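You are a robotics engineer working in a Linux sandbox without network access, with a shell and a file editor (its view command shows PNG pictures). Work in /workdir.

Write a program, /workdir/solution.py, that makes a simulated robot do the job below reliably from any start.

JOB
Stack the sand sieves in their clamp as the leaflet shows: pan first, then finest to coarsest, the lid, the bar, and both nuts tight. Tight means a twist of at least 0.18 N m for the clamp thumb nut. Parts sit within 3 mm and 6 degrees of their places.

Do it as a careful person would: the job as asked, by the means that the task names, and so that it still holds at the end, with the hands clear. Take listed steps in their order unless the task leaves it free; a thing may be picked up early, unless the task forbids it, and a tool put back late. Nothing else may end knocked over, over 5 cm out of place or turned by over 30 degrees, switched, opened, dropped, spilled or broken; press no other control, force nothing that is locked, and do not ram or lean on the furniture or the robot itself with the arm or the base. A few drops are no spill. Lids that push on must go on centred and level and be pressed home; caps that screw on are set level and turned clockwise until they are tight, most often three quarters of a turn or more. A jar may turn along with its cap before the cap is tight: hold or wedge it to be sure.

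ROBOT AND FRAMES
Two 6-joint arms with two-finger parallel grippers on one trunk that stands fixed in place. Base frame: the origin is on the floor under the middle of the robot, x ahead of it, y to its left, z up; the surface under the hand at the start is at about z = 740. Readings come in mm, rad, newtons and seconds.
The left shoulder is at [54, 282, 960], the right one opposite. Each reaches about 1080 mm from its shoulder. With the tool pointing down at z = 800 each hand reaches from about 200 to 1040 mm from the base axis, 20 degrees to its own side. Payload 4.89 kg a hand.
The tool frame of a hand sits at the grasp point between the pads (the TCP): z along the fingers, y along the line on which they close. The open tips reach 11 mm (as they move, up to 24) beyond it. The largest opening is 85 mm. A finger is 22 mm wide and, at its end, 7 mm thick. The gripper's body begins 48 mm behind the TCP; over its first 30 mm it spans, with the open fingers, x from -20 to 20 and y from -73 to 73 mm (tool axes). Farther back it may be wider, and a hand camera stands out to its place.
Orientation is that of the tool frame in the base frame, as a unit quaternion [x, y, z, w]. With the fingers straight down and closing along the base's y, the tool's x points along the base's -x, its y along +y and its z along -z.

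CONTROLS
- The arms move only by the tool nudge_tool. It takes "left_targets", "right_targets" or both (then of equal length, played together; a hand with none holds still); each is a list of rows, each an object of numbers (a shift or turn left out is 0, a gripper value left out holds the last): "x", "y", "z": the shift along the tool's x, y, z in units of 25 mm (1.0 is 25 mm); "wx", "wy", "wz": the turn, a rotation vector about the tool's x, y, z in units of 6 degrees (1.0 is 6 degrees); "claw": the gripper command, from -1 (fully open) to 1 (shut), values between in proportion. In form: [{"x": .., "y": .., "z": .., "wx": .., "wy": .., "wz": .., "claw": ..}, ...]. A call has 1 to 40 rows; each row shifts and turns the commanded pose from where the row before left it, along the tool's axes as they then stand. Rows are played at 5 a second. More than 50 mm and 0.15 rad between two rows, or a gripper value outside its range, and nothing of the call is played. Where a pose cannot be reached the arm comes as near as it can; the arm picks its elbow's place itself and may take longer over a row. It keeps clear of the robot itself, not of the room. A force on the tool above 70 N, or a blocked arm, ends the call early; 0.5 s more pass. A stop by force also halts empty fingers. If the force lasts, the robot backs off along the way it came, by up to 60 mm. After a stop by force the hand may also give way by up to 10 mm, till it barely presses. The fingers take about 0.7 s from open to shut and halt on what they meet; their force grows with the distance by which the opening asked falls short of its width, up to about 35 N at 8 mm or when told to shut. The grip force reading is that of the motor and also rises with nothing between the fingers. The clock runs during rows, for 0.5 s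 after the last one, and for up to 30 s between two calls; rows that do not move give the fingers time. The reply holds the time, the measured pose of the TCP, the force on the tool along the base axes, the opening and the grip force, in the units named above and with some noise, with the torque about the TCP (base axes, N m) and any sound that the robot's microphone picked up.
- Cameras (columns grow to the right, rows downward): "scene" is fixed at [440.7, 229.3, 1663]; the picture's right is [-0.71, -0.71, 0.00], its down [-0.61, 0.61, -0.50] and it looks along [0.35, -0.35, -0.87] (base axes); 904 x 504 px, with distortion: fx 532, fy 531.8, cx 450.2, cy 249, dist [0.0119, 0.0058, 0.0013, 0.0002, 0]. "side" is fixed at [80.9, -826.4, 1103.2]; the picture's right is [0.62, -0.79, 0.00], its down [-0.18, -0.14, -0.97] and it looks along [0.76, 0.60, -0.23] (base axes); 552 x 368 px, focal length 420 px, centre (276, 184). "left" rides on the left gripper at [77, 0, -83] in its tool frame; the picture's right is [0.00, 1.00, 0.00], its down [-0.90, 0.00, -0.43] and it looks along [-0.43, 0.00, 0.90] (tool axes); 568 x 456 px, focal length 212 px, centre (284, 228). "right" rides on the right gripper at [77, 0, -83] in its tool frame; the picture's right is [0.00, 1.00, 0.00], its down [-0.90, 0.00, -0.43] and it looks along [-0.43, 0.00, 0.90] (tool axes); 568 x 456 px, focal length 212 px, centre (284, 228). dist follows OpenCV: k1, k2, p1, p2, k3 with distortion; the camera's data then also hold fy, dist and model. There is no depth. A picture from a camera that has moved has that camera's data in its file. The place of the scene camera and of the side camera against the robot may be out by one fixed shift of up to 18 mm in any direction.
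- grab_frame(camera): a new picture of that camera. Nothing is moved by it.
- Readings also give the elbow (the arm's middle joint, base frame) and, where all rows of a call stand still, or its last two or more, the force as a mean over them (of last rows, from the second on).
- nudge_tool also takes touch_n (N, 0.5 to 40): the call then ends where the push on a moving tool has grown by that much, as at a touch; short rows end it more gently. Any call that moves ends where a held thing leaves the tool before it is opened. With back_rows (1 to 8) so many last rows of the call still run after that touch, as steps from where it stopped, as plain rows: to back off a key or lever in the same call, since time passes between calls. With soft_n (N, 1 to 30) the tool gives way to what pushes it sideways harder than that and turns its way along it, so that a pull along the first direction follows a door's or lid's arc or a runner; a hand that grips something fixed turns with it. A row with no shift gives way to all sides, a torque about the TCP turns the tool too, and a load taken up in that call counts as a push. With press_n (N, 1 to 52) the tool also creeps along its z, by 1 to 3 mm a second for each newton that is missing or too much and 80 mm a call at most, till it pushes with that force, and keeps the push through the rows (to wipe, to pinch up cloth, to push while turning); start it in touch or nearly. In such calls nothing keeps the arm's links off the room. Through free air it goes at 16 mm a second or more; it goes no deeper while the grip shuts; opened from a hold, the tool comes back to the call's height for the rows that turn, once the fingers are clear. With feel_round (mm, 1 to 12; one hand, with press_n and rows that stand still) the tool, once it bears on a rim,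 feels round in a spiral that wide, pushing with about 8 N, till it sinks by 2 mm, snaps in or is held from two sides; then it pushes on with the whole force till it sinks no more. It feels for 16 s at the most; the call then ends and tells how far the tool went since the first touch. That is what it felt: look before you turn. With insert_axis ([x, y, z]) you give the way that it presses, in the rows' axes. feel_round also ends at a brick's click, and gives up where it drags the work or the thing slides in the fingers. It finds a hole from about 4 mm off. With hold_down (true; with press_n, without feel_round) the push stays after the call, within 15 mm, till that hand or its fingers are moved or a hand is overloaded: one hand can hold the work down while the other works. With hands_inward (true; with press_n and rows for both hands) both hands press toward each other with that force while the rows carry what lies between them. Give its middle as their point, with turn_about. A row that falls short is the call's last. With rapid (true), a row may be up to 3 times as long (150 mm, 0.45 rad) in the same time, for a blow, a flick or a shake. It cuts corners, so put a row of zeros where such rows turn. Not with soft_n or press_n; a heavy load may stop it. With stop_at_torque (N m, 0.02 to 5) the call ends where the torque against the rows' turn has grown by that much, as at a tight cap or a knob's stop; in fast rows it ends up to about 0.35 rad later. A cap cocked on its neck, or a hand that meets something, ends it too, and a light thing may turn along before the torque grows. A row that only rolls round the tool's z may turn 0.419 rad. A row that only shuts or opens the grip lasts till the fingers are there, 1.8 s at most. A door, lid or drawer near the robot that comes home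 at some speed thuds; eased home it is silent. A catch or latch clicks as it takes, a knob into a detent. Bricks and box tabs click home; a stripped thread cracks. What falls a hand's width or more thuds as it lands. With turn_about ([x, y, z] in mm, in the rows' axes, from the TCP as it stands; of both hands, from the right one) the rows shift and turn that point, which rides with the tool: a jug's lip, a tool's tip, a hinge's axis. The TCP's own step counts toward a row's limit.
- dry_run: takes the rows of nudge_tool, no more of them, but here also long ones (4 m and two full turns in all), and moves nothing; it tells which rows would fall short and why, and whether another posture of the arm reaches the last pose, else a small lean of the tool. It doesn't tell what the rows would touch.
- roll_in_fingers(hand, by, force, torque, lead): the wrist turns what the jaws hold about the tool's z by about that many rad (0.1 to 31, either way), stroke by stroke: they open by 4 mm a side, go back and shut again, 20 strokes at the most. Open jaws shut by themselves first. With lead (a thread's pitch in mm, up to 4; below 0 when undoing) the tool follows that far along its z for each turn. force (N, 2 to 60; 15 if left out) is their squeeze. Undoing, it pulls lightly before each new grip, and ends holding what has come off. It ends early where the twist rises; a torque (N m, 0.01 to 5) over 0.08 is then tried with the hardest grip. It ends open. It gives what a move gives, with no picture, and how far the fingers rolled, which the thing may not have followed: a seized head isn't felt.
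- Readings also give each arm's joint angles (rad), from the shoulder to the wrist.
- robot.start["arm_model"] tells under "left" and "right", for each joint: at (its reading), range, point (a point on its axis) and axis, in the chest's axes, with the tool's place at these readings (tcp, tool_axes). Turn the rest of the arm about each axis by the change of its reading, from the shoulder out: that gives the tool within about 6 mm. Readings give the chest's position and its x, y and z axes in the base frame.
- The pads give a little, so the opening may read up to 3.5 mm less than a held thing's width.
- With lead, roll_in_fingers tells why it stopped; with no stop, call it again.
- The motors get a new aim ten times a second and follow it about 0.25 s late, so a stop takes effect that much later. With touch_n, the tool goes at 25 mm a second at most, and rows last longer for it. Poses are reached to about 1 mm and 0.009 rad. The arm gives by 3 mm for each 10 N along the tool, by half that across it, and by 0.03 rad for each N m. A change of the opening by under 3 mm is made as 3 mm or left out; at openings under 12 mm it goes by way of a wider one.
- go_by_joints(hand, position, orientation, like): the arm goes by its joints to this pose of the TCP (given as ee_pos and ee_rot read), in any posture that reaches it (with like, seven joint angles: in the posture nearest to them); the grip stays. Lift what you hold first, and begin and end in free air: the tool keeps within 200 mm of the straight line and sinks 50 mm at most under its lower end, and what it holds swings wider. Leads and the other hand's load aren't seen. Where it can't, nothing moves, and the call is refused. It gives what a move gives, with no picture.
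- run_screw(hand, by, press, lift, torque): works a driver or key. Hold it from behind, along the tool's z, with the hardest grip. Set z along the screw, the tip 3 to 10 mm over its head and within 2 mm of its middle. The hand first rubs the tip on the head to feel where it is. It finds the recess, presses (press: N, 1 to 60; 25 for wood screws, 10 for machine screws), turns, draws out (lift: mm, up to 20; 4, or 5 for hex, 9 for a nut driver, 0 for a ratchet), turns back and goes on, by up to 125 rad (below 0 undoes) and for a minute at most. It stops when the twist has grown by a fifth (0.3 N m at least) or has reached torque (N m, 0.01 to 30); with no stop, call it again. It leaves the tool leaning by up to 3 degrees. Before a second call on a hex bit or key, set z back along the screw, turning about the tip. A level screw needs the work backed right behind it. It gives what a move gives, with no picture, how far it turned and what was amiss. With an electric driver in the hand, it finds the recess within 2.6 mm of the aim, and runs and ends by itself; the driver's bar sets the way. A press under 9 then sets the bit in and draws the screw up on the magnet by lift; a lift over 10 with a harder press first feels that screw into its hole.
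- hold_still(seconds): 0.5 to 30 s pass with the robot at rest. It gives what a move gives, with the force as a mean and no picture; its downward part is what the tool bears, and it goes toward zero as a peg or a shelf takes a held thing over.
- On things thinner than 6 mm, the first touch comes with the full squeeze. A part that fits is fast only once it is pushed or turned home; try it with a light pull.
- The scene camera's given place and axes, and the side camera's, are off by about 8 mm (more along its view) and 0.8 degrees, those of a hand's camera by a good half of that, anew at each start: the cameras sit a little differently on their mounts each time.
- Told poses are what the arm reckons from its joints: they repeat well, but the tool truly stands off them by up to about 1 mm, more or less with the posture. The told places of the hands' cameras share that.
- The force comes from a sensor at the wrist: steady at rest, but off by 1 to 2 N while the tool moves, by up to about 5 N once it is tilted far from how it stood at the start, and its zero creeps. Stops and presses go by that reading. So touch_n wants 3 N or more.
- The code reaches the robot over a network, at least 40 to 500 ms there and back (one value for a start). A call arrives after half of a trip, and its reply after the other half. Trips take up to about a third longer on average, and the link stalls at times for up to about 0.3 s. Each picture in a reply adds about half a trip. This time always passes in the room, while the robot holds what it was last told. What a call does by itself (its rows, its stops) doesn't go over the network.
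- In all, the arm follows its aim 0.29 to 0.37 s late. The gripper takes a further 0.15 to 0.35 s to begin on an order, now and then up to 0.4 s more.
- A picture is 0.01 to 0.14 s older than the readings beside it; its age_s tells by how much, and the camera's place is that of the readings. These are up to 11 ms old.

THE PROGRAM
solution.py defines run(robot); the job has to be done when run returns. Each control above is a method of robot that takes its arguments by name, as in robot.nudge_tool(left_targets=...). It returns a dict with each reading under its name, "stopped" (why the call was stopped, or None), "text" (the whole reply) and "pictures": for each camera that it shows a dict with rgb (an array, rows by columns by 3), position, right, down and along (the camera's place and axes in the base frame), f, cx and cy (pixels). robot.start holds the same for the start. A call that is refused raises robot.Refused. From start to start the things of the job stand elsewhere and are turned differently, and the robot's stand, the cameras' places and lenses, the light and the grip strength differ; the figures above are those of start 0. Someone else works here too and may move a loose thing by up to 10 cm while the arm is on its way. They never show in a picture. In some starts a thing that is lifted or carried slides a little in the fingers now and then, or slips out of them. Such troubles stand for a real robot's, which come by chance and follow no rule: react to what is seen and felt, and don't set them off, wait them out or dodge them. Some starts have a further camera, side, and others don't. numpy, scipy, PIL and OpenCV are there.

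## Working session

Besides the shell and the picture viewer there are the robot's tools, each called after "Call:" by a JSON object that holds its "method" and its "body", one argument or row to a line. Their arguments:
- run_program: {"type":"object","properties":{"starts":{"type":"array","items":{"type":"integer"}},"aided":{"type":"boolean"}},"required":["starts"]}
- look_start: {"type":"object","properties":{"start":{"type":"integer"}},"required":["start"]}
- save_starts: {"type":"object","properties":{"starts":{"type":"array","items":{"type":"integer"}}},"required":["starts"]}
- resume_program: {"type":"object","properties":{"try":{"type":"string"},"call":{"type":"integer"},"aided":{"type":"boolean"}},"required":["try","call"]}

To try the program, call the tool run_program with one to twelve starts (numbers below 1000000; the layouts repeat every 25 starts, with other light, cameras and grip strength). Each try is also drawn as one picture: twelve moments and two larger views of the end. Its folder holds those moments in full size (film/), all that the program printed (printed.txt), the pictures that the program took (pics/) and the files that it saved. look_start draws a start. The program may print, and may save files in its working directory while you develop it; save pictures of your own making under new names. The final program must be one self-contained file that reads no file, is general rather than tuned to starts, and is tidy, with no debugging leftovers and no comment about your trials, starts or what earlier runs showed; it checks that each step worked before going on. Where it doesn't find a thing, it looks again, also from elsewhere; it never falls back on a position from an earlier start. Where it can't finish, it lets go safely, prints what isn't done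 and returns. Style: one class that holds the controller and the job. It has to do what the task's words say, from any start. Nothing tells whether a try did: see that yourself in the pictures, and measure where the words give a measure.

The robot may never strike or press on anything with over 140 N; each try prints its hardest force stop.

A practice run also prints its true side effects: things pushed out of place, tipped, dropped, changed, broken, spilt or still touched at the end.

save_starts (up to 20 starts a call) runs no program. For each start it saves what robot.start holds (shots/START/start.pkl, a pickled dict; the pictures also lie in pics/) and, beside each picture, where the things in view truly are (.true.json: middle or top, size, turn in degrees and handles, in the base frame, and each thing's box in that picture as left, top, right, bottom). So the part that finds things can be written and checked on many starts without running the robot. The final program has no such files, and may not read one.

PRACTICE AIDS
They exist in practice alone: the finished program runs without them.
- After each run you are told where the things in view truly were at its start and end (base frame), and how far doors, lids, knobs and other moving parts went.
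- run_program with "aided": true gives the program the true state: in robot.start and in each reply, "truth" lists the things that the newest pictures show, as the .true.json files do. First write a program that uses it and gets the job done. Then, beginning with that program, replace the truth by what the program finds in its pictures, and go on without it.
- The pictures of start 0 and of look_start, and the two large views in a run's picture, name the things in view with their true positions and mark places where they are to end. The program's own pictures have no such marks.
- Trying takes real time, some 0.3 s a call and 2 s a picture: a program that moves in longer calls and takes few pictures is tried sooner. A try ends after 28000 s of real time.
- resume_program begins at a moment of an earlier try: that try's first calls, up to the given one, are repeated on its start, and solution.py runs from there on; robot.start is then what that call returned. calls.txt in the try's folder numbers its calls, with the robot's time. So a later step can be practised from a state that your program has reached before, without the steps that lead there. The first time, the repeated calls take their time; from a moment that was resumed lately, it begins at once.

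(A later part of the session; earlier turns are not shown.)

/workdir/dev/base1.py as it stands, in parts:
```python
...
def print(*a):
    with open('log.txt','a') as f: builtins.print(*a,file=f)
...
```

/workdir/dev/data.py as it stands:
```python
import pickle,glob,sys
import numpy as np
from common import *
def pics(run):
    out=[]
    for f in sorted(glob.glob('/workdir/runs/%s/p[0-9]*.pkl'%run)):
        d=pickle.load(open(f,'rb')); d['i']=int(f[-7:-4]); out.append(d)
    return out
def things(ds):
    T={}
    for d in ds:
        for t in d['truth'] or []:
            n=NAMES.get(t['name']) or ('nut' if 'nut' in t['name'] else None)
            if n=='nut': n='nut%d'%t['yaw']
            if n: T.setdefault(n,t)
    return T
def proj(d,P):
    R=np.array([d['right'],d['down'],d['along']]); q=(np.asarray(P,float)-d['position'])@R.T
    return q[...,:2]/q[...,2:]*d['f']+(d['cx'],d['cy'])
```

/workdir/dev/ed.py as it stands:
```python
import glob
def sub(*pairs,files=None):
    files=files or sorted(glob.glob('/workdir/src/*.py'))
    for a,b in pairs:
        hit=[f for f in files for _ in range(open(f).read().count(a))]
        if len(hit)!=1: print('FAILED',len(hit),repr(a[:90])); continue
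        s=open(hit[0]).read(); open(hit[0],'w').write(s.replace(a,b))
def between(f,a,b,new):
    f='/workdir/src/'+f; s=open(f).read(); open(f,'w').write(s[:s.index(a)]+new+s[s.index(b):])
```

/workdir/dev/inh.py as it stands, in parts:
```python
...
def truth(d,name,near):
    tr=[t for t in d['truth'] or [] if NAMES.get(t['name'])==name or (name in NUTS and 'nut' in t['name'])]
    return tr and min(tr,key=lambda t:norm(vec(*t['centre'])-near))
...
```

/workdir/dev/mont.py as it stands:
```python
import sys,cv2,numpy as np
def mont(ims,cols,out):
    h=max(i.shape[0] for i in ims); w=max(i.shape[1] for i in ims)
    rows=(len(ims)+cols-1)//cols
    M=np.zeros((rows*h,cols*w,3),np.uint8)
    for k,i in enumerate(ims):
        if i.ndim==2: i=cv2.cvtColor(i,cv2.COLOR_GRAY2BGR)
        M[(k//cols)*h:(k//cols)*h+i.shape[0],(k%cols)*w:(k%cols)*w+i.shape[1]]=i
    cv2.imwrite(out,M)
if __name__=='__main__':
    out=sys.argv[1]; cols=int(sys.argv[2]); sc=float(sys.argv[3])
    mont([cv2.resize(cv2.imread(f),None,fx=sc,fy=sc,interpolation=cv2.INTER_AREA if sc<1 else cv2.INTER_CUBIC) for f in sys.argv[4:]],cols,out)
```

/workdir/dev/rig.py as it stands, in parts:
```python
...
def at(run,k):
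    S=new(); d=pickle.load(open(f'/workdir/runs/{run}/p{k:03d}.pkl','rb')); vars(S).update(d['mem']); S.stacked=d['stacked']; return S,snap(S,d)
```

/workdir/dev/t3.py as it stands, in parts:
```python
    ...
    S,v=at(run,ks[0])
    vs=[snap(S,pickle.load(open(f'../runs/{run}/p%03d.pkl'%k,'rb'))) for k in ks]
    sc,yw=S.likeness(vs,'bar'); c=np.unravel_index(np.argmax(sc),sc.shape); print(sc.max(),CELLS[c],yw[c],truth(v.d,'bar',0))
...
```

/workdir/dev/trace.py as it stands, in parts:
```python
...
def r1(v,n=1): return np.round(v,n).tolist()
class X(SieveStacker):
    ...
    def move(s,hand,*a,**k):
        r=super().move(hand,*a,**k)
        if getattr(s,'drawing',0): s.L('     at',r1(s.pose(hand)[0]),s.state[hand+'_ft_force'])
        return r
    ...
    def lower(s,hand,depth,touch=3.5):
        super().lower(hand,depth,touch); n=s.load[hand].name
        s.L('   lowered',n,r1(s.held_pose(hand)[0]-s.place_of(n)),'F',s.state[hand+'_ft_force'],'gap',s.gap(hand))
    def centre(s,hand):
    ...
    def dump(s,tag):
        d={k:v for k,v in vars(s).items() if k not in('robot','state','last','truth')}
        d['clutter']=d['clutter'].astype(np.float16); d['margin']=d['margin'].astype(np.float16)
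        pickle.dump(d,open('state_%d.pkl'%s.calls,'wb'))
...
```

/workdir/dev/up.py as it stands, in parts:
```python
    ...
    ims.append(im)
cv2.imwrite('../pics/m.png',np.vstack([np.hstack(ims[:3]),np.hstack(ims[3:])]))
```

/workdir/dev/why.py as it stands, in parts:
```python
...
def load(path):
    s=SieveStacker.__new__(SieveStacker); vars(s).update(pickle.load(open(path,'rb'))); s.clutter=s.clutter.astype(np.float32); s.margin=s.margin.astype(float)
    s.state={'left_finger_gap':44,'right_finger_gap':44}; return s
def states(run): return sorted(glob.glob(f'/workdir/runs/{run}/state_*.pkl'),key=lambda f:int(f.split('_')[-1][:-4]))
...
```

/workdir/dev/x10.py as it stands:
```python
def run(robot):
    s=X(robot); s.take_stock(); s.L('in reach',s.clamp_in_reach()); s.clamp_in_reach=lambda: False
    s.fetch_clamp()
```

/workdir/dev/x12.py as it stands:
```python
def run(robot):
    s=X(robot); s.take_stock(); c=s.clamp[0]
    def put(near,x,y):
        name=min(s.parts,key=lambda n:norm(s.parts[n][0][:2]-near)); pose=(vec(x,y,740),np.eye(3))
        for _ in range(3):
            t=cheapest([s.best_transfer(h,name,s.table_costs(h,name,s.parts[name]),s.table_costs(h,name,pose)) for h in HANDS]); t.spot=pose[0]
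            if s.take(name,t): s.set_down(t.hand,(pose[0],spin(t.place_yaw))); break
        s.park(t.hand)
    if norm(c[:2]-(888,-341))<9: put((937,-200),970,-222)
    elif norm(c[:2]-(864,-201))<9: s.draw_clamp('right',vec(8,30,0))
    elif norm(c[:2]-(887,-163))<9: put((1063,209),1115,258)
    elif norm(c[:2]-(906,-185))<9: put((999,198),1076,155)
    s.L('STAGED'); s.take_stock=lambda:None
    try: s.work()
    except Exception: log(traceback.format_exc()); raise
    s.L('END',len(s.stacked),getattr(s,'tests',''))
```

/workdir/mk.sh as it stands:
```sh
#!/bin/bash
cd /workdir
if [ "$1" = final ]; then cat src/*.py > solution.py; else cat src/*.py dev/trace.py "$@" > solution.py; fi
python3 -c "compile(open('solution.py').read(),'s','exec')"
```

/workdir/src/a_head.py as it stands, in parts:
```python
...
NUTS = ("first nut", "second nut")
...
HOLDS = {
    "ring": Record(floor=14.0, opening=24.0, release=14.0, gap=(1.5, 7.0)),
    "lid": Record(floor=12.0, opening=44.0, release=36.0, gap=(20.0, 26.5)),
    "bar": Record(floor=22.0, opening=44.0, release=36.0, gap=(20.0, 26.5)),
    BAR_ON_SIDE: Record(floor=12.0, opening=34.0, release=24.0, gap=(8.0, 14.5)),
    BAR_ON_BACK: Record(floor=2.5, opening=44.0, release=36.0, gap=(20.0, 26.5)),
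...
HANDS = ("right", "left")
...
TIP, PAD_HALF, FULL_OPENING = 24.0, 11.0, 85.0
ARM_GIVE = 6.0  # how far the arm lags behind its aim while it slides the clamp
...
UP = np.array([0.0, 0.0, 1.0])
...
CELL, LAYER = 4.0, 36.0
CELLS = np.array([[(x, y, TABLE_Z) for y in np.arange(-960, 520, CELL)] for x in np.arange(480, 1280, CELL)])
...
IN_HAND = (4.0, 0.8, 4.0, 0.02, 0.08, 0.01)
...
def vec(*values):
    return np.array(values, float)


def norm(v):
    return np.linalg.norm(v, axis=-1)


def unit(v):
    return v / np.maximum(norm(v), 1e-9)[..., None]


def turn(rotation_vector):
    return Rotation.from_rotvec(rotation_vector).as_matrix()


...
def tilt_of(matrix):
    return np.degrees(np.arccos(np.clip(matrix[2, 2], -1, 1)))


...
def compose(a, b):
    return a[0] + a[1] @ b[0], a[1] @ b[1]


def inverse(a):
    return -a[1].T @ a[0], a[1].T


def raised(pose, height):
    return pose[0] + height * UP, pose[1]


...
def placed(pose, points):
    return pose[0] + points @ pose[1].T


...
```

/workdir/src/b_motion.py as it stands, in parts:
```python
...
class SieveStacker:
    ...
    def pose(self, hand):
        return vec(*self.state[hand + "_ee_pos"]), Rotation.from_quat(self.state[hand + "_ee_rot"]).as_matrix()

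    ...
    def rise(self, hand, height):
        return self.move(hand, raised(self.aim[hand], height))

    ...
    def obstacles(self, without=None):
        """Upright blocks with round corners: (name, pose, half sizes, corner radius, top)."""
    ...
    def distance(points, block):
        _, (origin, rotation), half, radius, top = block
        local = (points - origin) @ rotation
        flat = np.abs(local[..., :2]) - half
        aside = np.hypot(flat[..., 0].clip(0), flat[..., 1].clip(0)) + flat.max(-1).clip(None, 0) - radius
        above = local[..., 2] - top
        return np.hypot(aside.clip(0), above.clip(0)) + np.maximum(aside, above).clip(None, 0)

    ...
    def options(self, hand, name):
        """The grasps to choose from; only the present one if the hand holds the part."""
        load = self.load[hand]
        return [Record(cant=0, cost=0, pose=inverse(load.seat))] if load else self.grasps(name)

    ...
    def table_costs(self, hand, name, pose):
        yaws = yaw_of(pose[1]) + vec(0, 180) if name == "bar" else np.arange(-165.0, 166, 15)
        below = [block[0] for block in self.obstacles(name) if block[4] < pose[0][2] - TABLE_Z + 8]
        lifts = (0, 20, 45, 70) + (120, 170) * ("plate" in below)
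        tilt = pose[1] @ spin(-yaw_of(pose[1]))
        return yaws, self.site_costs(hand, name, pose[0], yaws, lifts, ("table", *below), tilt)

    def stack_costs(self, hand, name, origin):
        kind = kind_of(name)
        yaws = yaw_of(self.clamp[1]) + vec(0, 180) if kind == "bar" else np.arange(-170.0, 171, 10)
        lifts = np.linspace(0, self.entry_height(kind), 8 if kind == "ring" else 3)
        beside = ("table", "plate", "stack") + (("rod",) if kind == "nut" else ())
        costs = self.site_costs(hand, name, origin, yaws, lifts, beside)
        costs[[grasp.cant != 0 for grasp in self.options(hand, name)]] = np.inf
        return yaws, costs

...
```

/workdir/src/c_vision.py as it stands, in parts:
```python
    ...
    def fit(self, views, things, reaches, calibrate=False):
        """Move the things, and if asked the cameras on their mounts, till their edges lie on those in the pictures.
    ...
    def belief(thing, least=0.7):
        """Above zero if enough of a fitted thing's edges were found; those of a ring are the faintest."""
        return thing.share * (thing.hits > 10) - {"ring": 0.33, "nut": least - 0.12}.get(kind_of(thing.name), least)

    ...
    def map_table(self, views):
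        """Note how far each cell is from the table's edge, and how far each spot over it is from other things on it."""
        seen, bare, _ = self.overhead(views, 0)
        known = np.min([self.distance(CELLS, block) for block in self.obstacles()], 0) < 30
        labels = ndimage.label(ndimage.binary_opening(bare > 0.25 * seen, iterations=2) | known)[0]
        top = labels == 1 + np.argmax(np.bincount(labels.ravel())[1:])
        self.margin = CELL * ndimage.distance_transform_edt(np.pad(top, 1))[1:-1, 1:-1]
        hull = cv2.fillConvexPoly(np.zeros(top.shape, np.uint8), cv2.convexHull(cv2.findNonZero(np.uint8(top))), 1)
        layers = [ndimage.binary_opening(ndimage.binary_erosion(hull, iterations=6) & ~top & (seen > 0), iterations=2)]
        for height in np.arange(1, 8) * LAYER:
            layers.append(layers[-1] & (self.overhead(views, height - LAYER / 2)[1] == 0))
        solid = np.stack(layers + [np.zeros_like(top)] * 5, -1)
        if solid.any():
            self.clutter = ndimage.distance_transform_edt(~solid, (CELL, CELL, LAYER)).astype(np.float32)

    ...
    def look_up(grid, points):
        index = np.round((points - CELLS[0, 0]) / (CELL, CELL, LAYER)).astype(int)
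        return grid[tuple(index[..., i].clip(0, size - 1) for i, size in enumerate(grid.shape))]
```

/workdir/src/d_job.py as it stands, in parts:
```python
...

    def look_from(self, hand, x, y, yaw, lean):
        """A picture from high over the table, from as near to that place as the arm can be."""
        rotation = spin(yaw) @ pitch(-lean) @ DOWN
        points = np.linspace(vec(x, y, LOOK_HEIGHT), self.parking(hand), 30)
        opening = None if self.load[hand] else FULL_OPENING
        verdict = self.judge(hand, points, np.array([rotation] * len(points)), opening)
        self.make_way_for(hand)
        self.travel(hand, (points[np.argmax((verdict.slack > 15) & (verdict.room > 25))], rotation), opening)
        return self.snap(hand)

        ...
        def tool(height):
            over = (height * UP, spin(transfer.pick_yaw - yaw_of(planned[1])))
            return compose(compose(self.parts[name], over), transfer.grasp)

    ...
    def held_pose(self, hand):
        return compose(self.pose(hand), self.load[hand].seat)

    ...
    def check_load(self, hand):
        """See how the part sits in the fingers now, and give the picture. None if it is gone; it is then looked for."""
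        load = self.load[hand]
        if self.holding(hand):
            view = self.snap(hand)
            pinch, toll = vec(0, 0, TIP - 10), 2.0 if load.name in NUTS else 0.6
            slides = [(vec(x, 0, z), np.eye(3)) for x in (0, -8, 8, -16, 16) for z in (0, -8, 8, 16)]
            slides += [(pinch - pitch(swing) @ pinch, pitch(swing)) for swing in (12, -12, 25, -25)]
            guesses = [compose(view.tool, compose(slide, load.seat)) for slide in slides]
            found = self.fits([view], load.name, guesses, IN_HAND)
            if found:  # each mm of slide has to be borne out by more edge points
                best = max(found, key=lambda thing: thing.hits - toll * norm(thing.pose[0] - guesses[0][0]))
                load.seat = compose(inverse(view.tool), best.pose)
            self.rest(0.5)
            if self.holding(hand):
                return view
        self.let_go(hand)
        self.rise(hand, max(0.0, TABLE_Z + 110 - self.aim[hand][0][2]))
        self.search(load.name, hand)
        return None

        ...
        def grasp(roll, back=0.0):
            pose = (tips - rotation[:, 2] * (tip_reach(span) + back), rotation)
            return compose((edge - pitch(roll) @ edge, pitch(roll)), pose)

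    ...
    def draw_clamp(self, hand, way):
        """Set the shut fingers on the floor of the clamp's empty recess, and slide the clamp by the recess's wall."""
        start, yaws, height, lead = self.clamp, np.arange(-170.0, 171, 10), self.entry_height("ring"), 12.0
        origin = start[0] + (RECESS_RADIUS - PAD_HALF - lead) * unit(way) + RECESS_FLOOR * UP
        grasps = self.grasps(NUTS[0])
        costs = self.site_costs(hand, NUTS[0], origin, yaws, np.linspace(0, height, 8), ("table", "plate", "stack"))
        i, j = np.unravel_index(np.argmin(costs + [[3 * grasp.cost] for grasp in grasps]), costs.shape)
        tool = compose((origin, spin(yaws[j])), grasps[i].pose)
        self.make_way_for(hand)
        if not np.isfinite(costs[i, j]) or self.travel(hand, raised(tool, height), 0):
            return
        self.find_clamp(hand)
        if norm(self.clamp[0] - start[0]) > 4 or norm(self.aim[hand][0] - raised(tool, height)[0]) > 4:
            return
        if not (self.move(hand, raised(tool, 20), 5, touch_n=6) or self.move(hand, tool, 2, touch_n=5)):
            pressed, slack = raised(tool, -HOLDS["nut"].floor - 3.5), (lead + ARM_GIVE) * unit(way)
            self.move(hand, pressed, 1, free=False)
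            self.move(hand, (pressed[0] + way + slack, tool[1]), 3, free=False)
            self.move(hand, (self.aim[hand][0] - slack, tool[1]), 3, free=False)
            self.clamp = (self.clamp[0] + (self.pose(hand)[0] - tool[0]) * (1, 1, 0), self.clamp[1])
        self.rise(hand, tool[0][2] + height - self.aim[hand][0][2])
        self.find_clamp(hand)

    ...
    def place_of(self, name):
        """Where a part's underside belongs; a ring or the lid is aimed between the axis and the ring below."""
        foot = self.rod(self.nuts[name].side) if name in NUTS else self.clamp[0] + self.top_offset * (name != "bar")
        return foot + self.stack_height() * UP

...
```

```bash
cd /workdir/dev; python3 - <<'E'
from ed import *
between('d_job.py','            pressed, slack = raised(tool','        self.rise(hand, tool[0][2] + height','''            press, farthest = HOLDS["nut"].floor + 2, lead + norm(way) + ARM_GIVE
            for along, down in ((lead, 0), (lead + ARM_GIVE / 2, press), (farthest, press), (farthest - 8, -2)):
                self.move(hand, (tool[0] + along * unit(way) - down * UP, tool[1]), 2, touch_n=30, free=False)
            self.clamp = (start[0] + way, start[1])
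''')
sub(("r1(s.held_pose(hand)[0]-s.place_of(n))","r1(s.held_pose(hand)[0]-(s.clamp[0] if n in NUTS else s.place_of(n)))"),("'last','truth')","'last','truth','take_stock')"),files=['trace.py'])
E
cd ..; ./mk.sh dev/x12.py
```

```text
(no output)
```

Call:
{"method": "run_program", "body": {
  "starts": [18,0,6,13,24],
  "aided": true
}}

```text
start 18: the program ran to its end; ended at 1265 s after 588 calls; force stops 0; side effects: none; picture: runs/048_start18/film.png
truly, at the start (base frame, mm): sieve clamp middle [887.0, -342.0, 841.0], turned 4.0 degrees; catch pan middle [676.0, -486.0, 757.0], turned 36.0 degrees; blue sieve middle [797.0, -92.0, 757.0], turned -72.0 degrees; green sieve middle [698.0, -729.0, 757.0], turned 143.0 degrees; yellow sieve middle [955.0, 57.0, 757.0], turned 72.0 degrees; red sieve middle [916.0, -575.0, 757.0], turned 161.0 degrees; sieve lid middle [623.0, -72.0, 753.0], turned -57.0 degrees; clamp bar middle [730.0, -297.0, 757.0], turned -77.0 degrees; clamp thumb nut middle [937.0, -200.0, 747.0], turned -136.0 degrees; clamp thumb nut middle [779.0, -604.0, 747.0], turned -34.0 degrees
truly, at the end (base frame, mm): sieve clamp middle [887.0, -342.0, 841.0], turned 4.0 degrees; catch pan middle [887.0, -342.0, 769.0], turned 52.0 degrees; blue sieve middle [887.0, -342.0, 796.0], turned -71.0 degrees; green sieve middle [887.0, -343.0, 823.0], turned 173.0 degrees; yellow sieve middle [886.0, -344.0, 850.0], turned 45.0 degrees; red sieve middle [886.0, -344.0, 877.0], turned 175.0 degrees; sieve lid middle [886.0, -344.0, 900.0], turned -165.0 degrees; clamp bar middle [888.0, -342.0, 914.0], turned -175.0 degrees; clamp thumb nut middle [813.0, -348.0, 938.0], turned -103.0 degrees; clamp thumb nut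 middle [961.0, -337.0, 938.0], turned -92.0 degrees
The sieves are stacked, and both nuts held against a twist of 0.22 N m.

start 0: the program ran to its end; ended at 1034 s after 501 calls; force stops 0; side effects: none; picture: runs/048_start0/film.png
truly, at the start (base frame, mm): sieve clamp middle [865.0, -200.0, 841.0], turned -90.0 degrees; catch pan middle [722.0, -262.0, 757.0], turned 5.0 degrees; blue sieve middle [883.0, -27.0, 757.0], turned 89.0 degrees; green sieve middle [898.0, -658.0, 757.0], turned 59.0 degrees; yellow sieve middle [757.0, 136.0, 757.0], turned -60.0 degrees; red sieve middle [985.0, -386.0, 757.0], turned 164.0 degrees; sieve lid middle [719.0, -80.0, 753.0], turned 82.0 degrees; clamp bar middle [977.0, -62.0, 757.0], turned 85.0 degrees; clamp thumb nut middle [915.0, 125.0, 747.0], turned -102.0 degrees; clamp thumb nut middle [884.0, -390.0, 747.0], turned 132.0 degrees
truly, at the end (base frame, mm): sieve clamp middle [870.0, -187.0, 841.0], turned -93.0 degrees; catch pan middle [870.0, -188.0, 769.0], turned -85.0 degrees; blue sieve middle [870.0, -187.0, 796.0], turned 154.0 degrees; green sieve middle [870.0, -186.0, 823.0], turned -2.0 degrees; yellow sieve middle [870.0, -187.0, 850.0], turned -39.0 degrees; red sieve middle [870.0, -187.0, 877.0], turned 173.0 degrees; sieve lid middle [870.0, -187.0, 900.0], turned 97.0 degrees; clamp bar middle [870.0, -188.0, 914.0], turned -92.0 degrees; clamp thumb nut middle [874.0, -113.0, 938.0], turned 149.0 degrees; clamp thumb nut middle [867.0, -261.0, 938.0], turned 72.0 degrees
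The sieves are stacked, and both nuts held against a twist of 0.22 N m.

start 6: the program ran to its end; ended at 1177 s after 519 calls; force stops 0; side effects: none; picture: runs/048_start6/film.png
truly, at the start (base frame, mm): sieve clamp middle [888.0, -162.0, 841.0], turned 131.0 degrees; catch pan middle [744.0, -404.0, 757.0], turned 80.0 degrees; blue sieve middle [898.0, 67.0, 757.0], turned -56.0 degrees; green sieve middle [735.0, -586.0, 757.0], turned 112.0 degrees; yellow sieve middle [713.0, 95.0, 757.0], turned 99.0 degrees; red sieve middle [911.0, -369.0, 757.0], turned -145.0 degrees; sieve lid middle [1063.0, 209.0, 753.0], turned 31.0 degrees; clamp bar middle [696.0, -182.0, 757.0], turned -110.0 degrees; clamp thumb nut middle [768.0, -7.0, 747.0], turned 169.0 degrees; clamp thumb nut middle [842.0, -554.0, 747.0], turned 31.0 degrees
truly, at the end (base frame, mm): sieve clamp middle [888.0, -162.0, 841.0], turned 131.0 degrees; catch pan middle [889.0, -162.0, 769.0], turned 45.0 degrees; blue sieve middle [889.0, -162.0, 796.0], turned -46.0 degrees; green sieve middle [888.0, -163.0, 823.0], turned 91.0 degrees; yellow sieve middle [888.0, -163.0, 850.0], turned 25.0 degrees; red sieve middle [888.0, -163.0, 877.0], turned -150.0 degrees; sieve lid middle [888.0, -162.0, 900.0], turned -40.0 degrees; clamp bar middle [888.0, -161.0, 914.0], turned 130.0 degrees; clamp thumb nut middle [840.0, -106.0, 938.0], turned 73.0 degrees; clamp thumb nut middle [936.0, -219.0, 938.0], turned -51.0 degrees
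The sieves are stacked, and both nuts held against a twist of 0.22 N m.

start 13: the program ran to its end; ended at 1029 s after 541 calls; force stops 0; side effects: none; picture: runs/048_start13/film.png
truly, at the start (base frame, mm): sieve clamp middle [907.0, -184.0, 841.0], turned -128.0 degrees; catch pan middle [738.0, -378.0, 757.0], turned -85.0 degrees; blue sieve middle [886.0, 50.0, 757.0], turned -165.0 degrees; green sieve middle [745.0, -569.0, 757.0], turned 82.0 degrees; yellow sieve middle [789.0, 193.0, 757.0], turned 6.0 degrees; red sieve middle [985.0, -391.0, 757.0], turned 163.0 degrees; sieve lid middle [694.0, 42.0, 753.0], turned 5.0 degrees; clamp bar middle [742.0, -140.0, 757.0], turned -84.0 degrees; clamp thumb nut middle [999.0, 198.0, 747.0], turned -134.0 degrees; clamp thumb nut middle [899.0, -623.0, 747.0], turned -150.0 degrees
truly, at the end (base frame, mm): sieve clamp middle [906.0, -184.0, 841.0], turned -128.0 degrees; catch pan middle [907.0, -183.0, 769.0], turned -41.0 degrees; blue sieve middle [906.0, -184.0, 796.0], turned 162.0 degrees; green sieve middle [907.0, -184.0, 823.0], turned 141.0 degrees; yellow sieve middle [905.0, -184.0, 850.0], turned -39.0 degrees; red sieve middle [905.0, -184.0, 877.0], turned 174.0 degrees; sieve lid middle [906.0, -184.0, 900.0], turned -15.0 degrees; clamp bar middle [906.0, -184.0, 914.0], turned -128.0 degrees; clamp thumb nut middle [952.0, -126.0, 938.0], turned -146.0 degrees; clamp thumb nut middle [861.0, -242.0, 938.0], turned -171.0 degrees
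The sieves are stacked, and both nuts held against a twist of 0.22 N m.

start 24: the program ran to its end; ended at 1089 s after 494 calls; force stops 0; side effects: none; picture: runs/048_start24/film.png
truly, at the start (base frame, mm): sieve clamp middle [908.0, -206.0, 841.0], turned 104.0 degrees; catch pan middle [757.0, -428.0, 757.0], turned -65.0 degrees; blue sieve middle [949.0, 15.0, 757.0], turned 1.0 degrees; green sieve middle [714.0, -597.0, 757.0], turned -1.0 degrees; yellow sieve middle [792.0, 85.0, 757.0], turned 81.0 degrees; red sieve middle [961.0, -475.0, 757.0], turned 25.0 degrees; sieve lid middle [701.0, -56.0, 753.0], turned -20.0 degrees; clamp bar middle [703.0, -186.0, 757.0], turned 166.0 degrees; clamp thumb nut middle [853.0, 198.0, 747.0], turned -53.0 degrees; clamp thumb nut middle [808.0, -583.0, 747.0], turned -175.0 degrees
truly, at the end (base frame, mm): sieve clamp middle [872.0, -212.0, 841.0], turned 103.0 degrees; catch pan middle [872.0, -212.0, 769.0], turned -65.0 degrees; blue sieve middle [872.0, -212.0, 796.0], turned -29.0 degrees; green sieve middle [872.0, -212.0, 823.0], turned 112.0 degrees; yellow sieve middle [871.0, -211.0, 850.0], turned -5.0 degrees; red sieve middle [871.0, -212.0, 877.0], turned 24.0 degrees; sieve lid middle [870.0, -211.0, 900.0], turned -51.0 degrees; clamp bar middle [872.0, -212.0, 914.0], turned 103.0 degrees; clamp thumb nut middle [889.0, -284.0, 938.0], turned 169.0 degrees; clamp thumb nut middle [855.0, -140.0, 938.0], turned 121.0 degrees
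The sieves are stacked, and both nuts held against a twist of 0.22 N m.
```

```bash
cd /workdir; for f in runs/048*/log.txt; do echo $f; grep -v "register\|lowered\|STROKES\|False, 'cost [0-4]\.\|  held " $f | cut -c1-170 | head -24; done
```

```text
runs/048_start0/log.txt
[26 t47 p11] DRAW right [8.0, 30.0, 0.0] [865.2, -200.2, 740.0]
[30 t67 p12]      at [868.7, -178.6, 798.7] [0.2, -0.3, 0.9]
[31 t70 p12]      at [869.6, -177.9, 779.4] [0.4, 0.4, 0.8]
[32 t72 p12]      at [872.2, -168.9, 779.8] [-1.7, -4.6, 1.8]
[33 t73 p12]      at [872.0, -168.8, 779.8] [-6.5, -11.9, 9.4]
[34 t76 p12]    STOP move stopped in row 14 (right hand): the force on the tool changed by as much as was asked; the commanded pose now  F [0.1, 0.5, 1.3] gap 0.0
[34 t76 p12]      at [878.7, -148.1, 783.5] [0.1, 0.5, 1.3]
[35 t78 p12]      at [879.3, -145.0, 784.2] [-8.8, -15.8, 6.7]
[36 t81 p12]      at [880.7, -138.5, 986.1] [0.6, 0.4, 0.2]
[37 t81 p13]    see watch_clamp clamp OK q0.91 n155 d [-16.8, 2.6, -0.0] [-0.0, -0.0, -2.6] at [870.6, -187.0, 740.0] tilt 0.0 true [870.0, -187.0, 841.0] 0 -93.0
[37 t81 p13]    drawn [870.6, -187.0, 740.0] 87.4 lean 10 yaw 40 err [1.0, 0.0, -0.0] tilt 0/0
[37 t81 p13] STAGED
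[238 t398 p55] PLAN bar ('left', 'lean', 20, 265, 0, [800.0, 0.0], 'cost 14.7') 1.3s
[283 t482 p64]    feel ['the right tool went since the first touch: [-0.3, -0.6, -8.6]']
[380 t719 p79]    feel ['the left tool went since the first touch: [1.8, -0.7, -4.9]']
[449 t909 p82] TIGHTEN
[501 t1034 p88] END 9 -(5,3,y19) -(5,13,y-83) 1(45,-32,y-121) 0(11,-13,y137) 1(49,-27,y150) 2(19,-33,y78) 
runs/048_start13/log.txt
[26 t46 p11] EARLY second nut left lean -45 105 135 [1076.0, 155.0] cost 21.8
[49 t90 p15] STAGED
[252 t395 p64] PLAN second nut ('left', 'lean', 46, -45, -40, False, 'cost 18.1') 0.3s
[252 t395 p64] PLAN second nut ('left', 'lean', 46, -45, -30, False, 'cost 18.3') 0.3s
[256 t403 p66]    see sight_part first nut NO q0.07 n2 d [-6.2, 6.8, -0.0] [-0.0, -0.0, -0.0] at [893.4, -615.8, 740.0] tilt 0.0 true [990.0, -612.0, 747.0] 0 -145.0
[257 t404 p66] SEARCH first nut take gap 44.3
[263 t413 p69]    found [989.0, -612.0, 740.0] err [-1.0, -0.0, -0.0] tilt 0/0
[333 t603 p77] PLAN second nut ('left', 'lean', 46, -45, -30, False, 'cost 18.3') 0.2s
[336 t611 p78]    see sight_part second nut OK q0.82 n27 d [-3.0, 0.0, 0.0] [0.0, 0.0, 0.0] at [1078.1, 152.4, 740.0] tilt 0.0 true [1077.0, 153.0, 747.0] 0 -104.0
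[461 t867 p85] TIGHTEN
[541 t1029 p91] END 9 -(-1,0,y74) -(7,10,y12) 0(31,-12,y-63) 1(5,-12,y-127) 23(25,-10,y-145) 7(12,-19,y-164) 
runs/048_start18/log.txt
[26 t51 p11] EARLY first nut right lean 38 15 15 [970.0, -222.0] cost 9.3
[54 t108 p15] STAGED
[54 t108 p15] EARLY first nut right lean 38 15 45 [800.0, -540.0] cost 14.2
[171 t321 p40] PLAN yellow ('left', 'lean', 20, -15, -30, [820.0, -140.0], 'cost 5.8') 4.7s
[261 t480 p58] PLAN lid ('right', 'lean', -30, 15, -90, False, 'cost 5.7') 0.1s
[273 t505 p62]    see watch_clamp clamp NO q0.00 n0 d [0.0, 0.0, 0.0] [0.0, 0.0, 0.0] at [888.0, -342.4, 740.0] tilt 0.0 true [887.0, -342.0, 841.0] 0 4.0
[273 t505 p62] SEARCH clamp bring gap 23.2
[282 t527 p66]    see watch_clamp clamp NO q0.00 n0 d [0.0, 0.0, 0.0] [0.0, 0.0, 0.0] at [887.1, -342.7, 740.0] tilt 0.0 true [887.0, -342.0, 841.0] 0 4.0
[285 t532 p67]    see watch_clamp clamp NO q0.00 n0 d [0.0, 0.0, 0.0] [0.0, 0.0, 0.0] at [887.1, -342.7, 740.0] tilt 0.0 true [887.0, -342.0, 841.0] 0 4.0
[303 t556 p69]    see leave lid OK q0.97 n36 d [3.8, -0.2, -1.0] [-0.3, -0.4, -0.0] at [886.7, -346.4, 886.0] tilt 0.5 true [886.0, -345.0, 900.0] 0 -165.0
[334 t621 p78]    STOP move stopped in row 4 (right hand): the held thing left the tool; the commanded pose is now the measured one F [0.3, -0.3, -1.3] gap 0.0
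[336 t624 p78] SEARCH first nut check_load gap 38.0
[342 t636 p81]    found [801.0, -539.0, 740.0] err [-1.0, -0.0, -0.0] tilt 0/0
[428 t869 p94]    feel ['the right tool went since the first touch: [0.8, -0.2, -5.5]']
[521 t1106 p97] TIGHTEN
[588 t1265 p103] END 9 -(4,-0,y128) -(8,11,y89) 1(35,-30,y-9) 0(2,-15,y-46) 2(34,-27,y-91) 0(14,-12,y-98) 
runs/048_start24/log.txt
[52 t106 p23] STAGED
[52 t106 p23] DRAW right [-33.9, -8.6, 0.0] [908.0, -205.2, 740.0]
[56 t129 p24]      at [884.4, -210.7, 796.8] [-0.4, -0.6, 0.6]
[57 t132 p24]      at [884.1, -212.1, 779.0] [0.3, -0.1, -0.1]
[58 t134 p24]      at [873.3, -214.3, 778.4] [4.4, -0.7, -1.8]
[59 t135 p24]      at [873.1, -214.4, 778.5] [9.6, 0.5, 4.9]
[60 t140 p24]      at [837.4, -223.1, 776.9] [17.0, 2.9, 2.0]
[61 t142 p24]      at [840.3, -221.6, 780.7] [-0.1, -0.2, -1.0]
[62 t146 p24]      at [839.4, -221.4, 986.3] [0.1, -0.1, -0.7]
[63 t146 p25]    see watch_clamp clamp OK q0.90 n141 d [2.9, 0.5, 0.0] [-0.0, 0.0, -0.8] at [872.8, -211.2, 740.0] tilt 0.0 true [873.0, -212.0, 841.0] 0 104.0
[63 t146 p25]    drawn [872.8, -211.2, 740.0] 103.6 lean 0 yaw -30 err [-0.0, 1.0, -0.0] tilt 0/0
[67 t153 p27]    see sight_part pan NO q0.00 n0 d [-2.0, 0.0, 0.0] [0.0, -0.0, 0.0] at [755.4, -427.7, 740.0] tilt 0.0 true [805.0, -482.0, 757.0] 0 -63.0
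[68 t155 p27] SEARCH pan take gap 24.0
[74 t165 p30]    found [805.0, -481.0, 740.0] err [-0.0, 1.0, 0.0] tilt 0/0
[274 t510 p77]    feel ['the right tool went since the first touch: [0.1, -1.2, -8.6]']
[435 t947 p95] TIGHTEN
[494 t1088 p101] END 9 -(3,7,y60) -(6,12,y-10) 0(45,-20,y-80) 1(52,-43,y-149) 0(17,-7,y178) 1(9,-22,y131) 
runs/048_start6/log.txt
[26 t54 p11] EARLY lid left lean 46 0 -15 [1115.0, 258.0] cost 10.3
[52 t108 p15] STAGED
[129 t252 p31]    STOP move stopped in row 4 (right hand): the held thing left the tool; the commanded pose is now the measured one F [-0.3, 0.0, -0.6] gap 0.0
[131 t255 p31] SEARCH green check_load gap 14.1
[137 t266 p34]    found [737.0, -587.0, 740.0] err [1.0, -0.0, 0.0] tilt 0/0
[141 t275 p36]    see sight_part green NO q0.00 n0 d [-7.0, -2.9, -0.0] [-0.0, -0.0, 0.0] at [729.2, -590.2, 740.0] tilt 0.0 true [736.0, -526.0, 757.0] 0 112.0
[142 t276 p36] SEARCH green take gap 23.7
[148 t287 p39]    found [736.0, -526.0, 740.0] err [-0.0, -0.0, 0.0] tilt 0/0
[235 t446 p60] PLAN lid ('left', 'lean', 46, -15, -70, False, 'cost 14.1') 0.4s
[456 t1018 p90] TIGHTEN
[519 t1177 p96] END 9 -(8,4,y-170) -(7,10,y-51) 1(45,-33,y49) 1(0,-12,y173) 1(41,-30,y-51) 2(44,-39,y91) 
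```

```bash
cd /workdir; grep "lid\|red \|yellow" runs/048_start18/log.txt | grep -v register | cut -c1-190; grep -h "PLAN" runs/0{38,39,41,43,48}*/log.txt | grep "'lean', -" | cut -c1-120; ls runs/048_start18/state*|tr '\n' ' '; cd dev; python3 - <<'E'
from why import *
S=load('/workdir/runs/048_start18/state_261.pkl'); n='lid'; p=S.parts[n]; print(p[0],[S.look_up(S.clutter,p[0]+z*UP) for z in (0,36,72,108)])
for h in HANDS: print(h,S.table_costs(h,n,p)[1].min(1),S.stack_costs(h,n,S.place_of(n))[1].min(1))
im=np.zeros((*S.margin.shape,3),np.uint8); im[S.margin>0]=(60,120,60); H=(S.clutter==0).sum(-1); im[H>0]=np.stack([0*H,30*H,255+0*H],-1)[H>0]
for b in S.obstacles(): im[S.distance(CELLS,b)<=0]=255
cv2.imwrite('/workdir/pics/m.png',cv2.resize(im[::-1,::-1],None,fx=2,fy=2,interpolation=0))
E
```

```text
[51 t99 p15]    lowered first nut [83.5, 121.0, 0.3] F [-0.5, -0.3, -3.6] gap 28.0
[76 t153 p19]    lowered first nut [-86.2, -196.8, 0.7] F [-0.6, 0.5, -3.2] gap 27.6
[101 t202 p24]    lowered pan [-0.0, -0.2, -0.6] F [-0.8, 0.2, 0.9] gap 3.6
[133 t257 p31]    lowered blue [-0.1, 0.4, -1.4] F [-0.2, -0.4, 0.9] gap 4.4
[165 t313 p38]    lowered green [-0.4, -0.3, -1.0] F [-0.1, -0.6, 0.2] gap 3.6
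[171 t321 p40] PLAN yellow ('left', 'lean', 20, -15, -30, [820.0, -140.0], 'cost 5.8') 4.7s
[194 t367 p44]    lowered yellow [-67.5, 202.4, -93.1] F [-2.6, 0.5, 0.4] gap 4.8
[196 t371 p44] PLAN yellow ('right', 'lean', 0, 15, 0, False, 'cost 0.0') 0.5s
[225 t426 p49]    lowered yellow [0.1, 0.4, -1.1] F [-0.2, -0.4, -0.2] gap 4.4
[227 t427 p50]    lowered-centre yellow [-0.3, 0.4] [-0.3, 0.4] F [0.3, -0.4, 0.2]
[231 t433 p51] PLAN red ('right', 'lean', 0, -15, 0, False, 'cost 0.0') 0.5s
[254 t471 p56]    lowered red [0.3, 0.6, -1.1] F [0.2, 0.0, 0.2] gap 4.0
[257 t474 p57]    lowered-centre red [-0.2, 1.1] [-0.5, 0.1] F [-0.3, -0.2, -0.8]
[261 t480 p58] PLAN lid ('right', 'lean', -30, 15, -90, False, 'cost 5.7') 0.1s
[297 t550 p67]    lowered lid [-0.4, -0.0, 0.3] F [-0.5, 2.5, -3.7] gap 23.2
[299 t552 p68]    held nest lid d [6.5, -0.2, -1.3] 12 err [0.0, -6.0, -1.0] tilt 13/0
[300 t553 p68]    lowered-centre lid [-0.9, -6.4] [-0.7, -5.6] F [-0.4, 1.7, -4.0]
[303 t556 p69]    see leave lid OK q0.97 n36 d [3.8, -0.2, -1.0] [-0.3, -0.4, -0.0] at [886.7, -346.4, 886.0] tilt 0.5 true [886.0, -345.0, 900.0] 0 -165.0
[334 t621 p78]    STOP move stopped in row 4 (right hand): the held thing left the tool; the commanded pose is now the measured one F [0.3, -0.3, -1.3] gap 0.0
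[212 t392 p58] PLAN bar ('right', 'lean', -15, 356, 90, False, 'cost 4.5') 0.1s
[261 t480 p58] PLAN lid ('right', 'lean', -30, 15, -90, False, 'cost 5.7') 0.1s
runs/048_start18/state_107.pkl runs/048_start18/state_141.pkl runs/048_start18/state_171.pkl runs/048_start18/state_231.pkl runs/048_start18/state_261.pkl runs/048_start18/state_304.pkl runs/048_start18/state_327.pkl runs/048_start18/state_369.pkl runs/048_start18/state_406.pkl runs/048_start18/state_434.pkl runs/048_start18/state_521.pkl runs/048_start18/state_78.pkl [623. -72. 740.] [np.float32(80.5), np.float32(80.5), np.float32(80.5), np.float32(80.5)]
right [inf inf  9.  3.  2.  3. 55. inf  0.  0.] [0. 0. 0. 0. 1. 1. 1. 1. 2. 0.]
left [inf 53.  9.  3.  2.  2. 55. 10.  0.  0.] [inf inf inf inf inf inf inf inf inf inf]
```

View /workdir/pics/m.png

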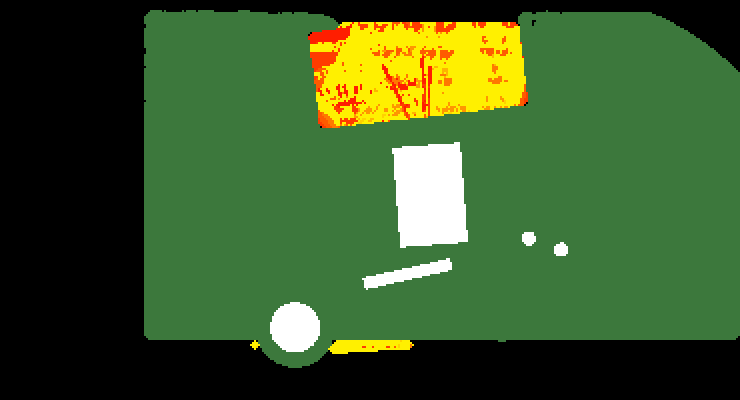

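```bash
cd /workdir/dev; python3 - <<'E'
from ed import *
sub(('''        self.margin = CELL * ndimage.distance_transform_edt(np.pad(top, 1))[1:-1, 1:-1]
        hull = cv2.fillConvexPoly(np.zeros(top.shape, np.uint8), cv2.convexHull(cv2.findNonZero(np.uint8(top))), 1)
''','''        corners = cv2.convexHull(cv2.findNonZero(np.uint8(top & ~known)))
        hull = cv2.fillConvexPoly(np.zeros(top.shape, np.uint8), corners, 1)
        self.margin = CELL * ndimage.distance_transform_edt(np.pad(top & hull, 1))[1:-1, 1:-1]
'''),
('''((lead, 0), (lead + ARM_GIVE / 2, press), (farthest, press), (farthest - 8, -2))''','''((lead / 2, 0), (lead / 2, press), (farthest, press), (farthest - 8, -2))'''),
('[Record(cant=0, cost=0, pose=inverse(load.seat))]','[Record(lean=0, cant=0, pose=inverse(load.seat))]'),
('''        costs[[grasp.cant != 0 for grasp in self.options(hand, name)]] = np.inf
''','''        grasps = self.options(hand, name)
        costs[[grasp.lean < -20 for grasp in grasps]] += 8  # leaning back, the camera hardly sees the clamp
        costs[[grasp.cant != 0 for grasp in grasps]] = np.inf
'''))
E
cat > inh3.py <<'E'
from inh import *
def one(run):
    out=[]
    for f in sorted(glob.glob(f'../runs/{run}/p[0-9]*.pkl'))[40:]:
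        k=int(f[-7:-4])
        if pickle.load(open(f,'rb'))['tag']!='check_load lid': continue
        S,v=at(run,k); load=S.load[v.hand]; t=truth(v.d,load.name,compose(v.tool,load.seat)[0])
        if not t: continue
        pinch=vec(0,0,TIP-10); res=[]
        for x,z,sw in [(x,z,0) for x in (0,-8,8,-16,16) for z in (0,-8,8,16)]+[(0,0,s) for s in (12,-12,25,-25)]:
            R=turn(vec(0,np.radians(sw),0)); th=Record(name='lid',shape='lid',pose=compose(v.tool,compose((pinch-R@pinch+(x,0,z),R),load.seat)),spread=IN_HAND)
            S.fit([v],[th],(12,4,2)); e=norm(placed(th.pose,vec(0,0,t['size'][2]/2))-t['centre'])
            res.append((S.belief(th,.5)>.05,th.hits,e,norm(th.pose[0]-compose(v.tool,load.seat)[0]),abs(tilt_of(th.pose[1])-t['tilt']),tilt_of(th.pose[1].T@compose(v.tool,load.seat)[1])))
        out.append((run,k,np.array(res)))
    return out
if __name__=='__main__':
    runs=[r for r in sorted(os.listdir('../runs')) if r[:3] in('034','037','038','039','041','043','048')]
    R=sum(Pool(2).map(one,runs),[]); pickle.dump(R,open('/tmp/inh.pkl','wb')); print(len(R))
    def pick(a,pen,tp): return np.argmax(a[:,1]-pen*(a[:,3]+tp*a[:,5])+1000*a[:,0])
    for pen,tp in ((.6,0),(1.2,0),(2,0),(3,0),(2,.25)): print(pen,tp,np.percentile([r[2][pick(r[2],pen,tp),2] for r in R],[50,90,99,100]),[(r[0][-7:],r[1],r[2][pick(r[2],pen,tp),2].round(1).item()) for r in R if r[2][pick(r[2],pen,tp),2]>2.8])
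E
OMP_NUM_THREADS=1 timeout 570 python3 inh3.py
```

```text
220
0.6 0 [1.03 1.7  2.29 3.51] [('tart318', 61, 3.5)]
1.2 0 [1.03 1.7  2.29 3.51] [('tart318', 61, 3.5)]
2 0 [1.03 1.67 2.43 3.51] [('tart318', 61, 3.5)]
3 0 [1.02 1.7  2.61 3.51] [('tart318', 61, 3.5), ('start18', 68, 2.8)]
2 0.25 [1.03 1.7  2.17 3.51] [('tart318', 61, 3.5)]
```

```bash
cd /workdir/dev; python3 - <<'E'
from ed import *
sub(('2.0 if load.name in NUTS else 0.6','2.0 if load.name in ("lid", *NUTS) else 0.6'))
E
sed -n '/^def at/,/^def [b-z]/p' rig.py | head -16; cat > maps.py <<'E'
from inh import *
import why
def one(run):
    S0=why.load(why.states(run)[0]); views=[]
    for k in range(24):
        d=pickle.load(open(f'../runs/{run}/p%03d.pkl'%k,'rb'))
        if not d['tag'].startswith('look_from'): break
        S,v=at(run,k); views.append(v)
    S.parts,S.clamp,S.mount,S.table_tint=S0.parts,S0.clamp,S0.mount,S0.table_tint; S.map_table(views)
    im=np.zeros((*S.margin.shape,3),np.uint8); im[S.margin>0]=(60,120,60); H=(S.clutter==0).sum(-1)+0*S.margin; im[H>0]=np.stack([0*H,30*H,255+0*H],-1)[H>0]
    for b in S.obstacles(): im[S.distance(CELLS,b)<=0]=255
    cv2.putText(im,run[9:],(2,195),0,.5,(255,255,255)); return im
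runs=[r for r in sorted(os.listdir('../runs')) if r[:3] in('038','039','043') and r[9:] not in('330','332','337','341','49','2007')]+['048_start18','041_start318']
ims=Pool(2).map(one,runs); cv2.imwrite('../pics/m.png',cv2.resize(np.vstack([np.hstack(ims[i:i+4]) for i in range(0,24,4)]),None,fx=.8,fy=.8,interpolation=cv2.INTER_AREA))
E
OMP_NUM_THREADS=1 python3 maps.py
```

```text
def at(run,k):
    S=new(); d=pickle.load(open(f'/workdir/runs/{run}/p{k:03d}.pkl','rb')); vars(S).update(d['mem']); S.stacked=d['stacked']; return S,snap(S,d)
```

View /workdir/pics/m.png

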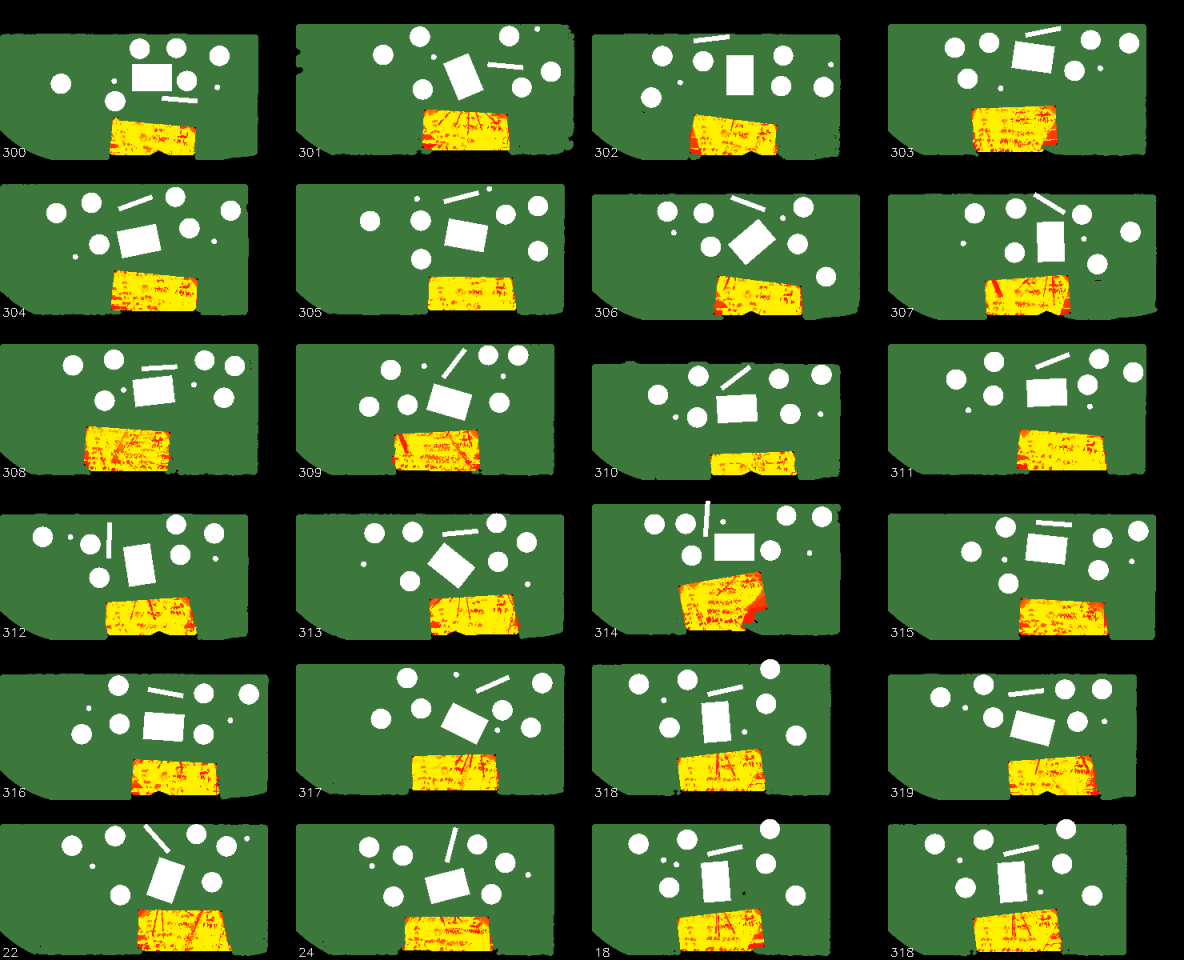

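```bash
cd /workdir; ./mk.sh dev/x10.py; sed -n '/def draw_clamp(self/,/def fetch_clamp/p' src/d_job.py | tail -12
```

```text
        self.find_clamp(hand)
        if norm(self.clamp[0] - start[0]) > 4 or norm(self.aim[hand][0] - raised(tool, height)[0]) > 4:
            return
        if not (self.move(hand, raised(tool, 20), 5, touch_n=6) or self.move(hand, tool, 2, touch_n=5)):
            press, farthest = HOLDS["nut"].floor + 2, lead + norm(way) + ARM_GIVE
            for along, down in ((lead / 2, 0), (lead / 2, press), (farthest, press), (farthest - 8, -2)):
                self.move(hand, (tool[0] + along * unit(way) - down * UP, tool[1]), 2, touch_n=30, free=False)
            self.clamp = (start[0] + way, start[1])
        self.rise(hand, tool[0][2] + height - self.aim[hand][0][2])
        self.find_clamp(hand)

    def fetch_clamp(self):
```

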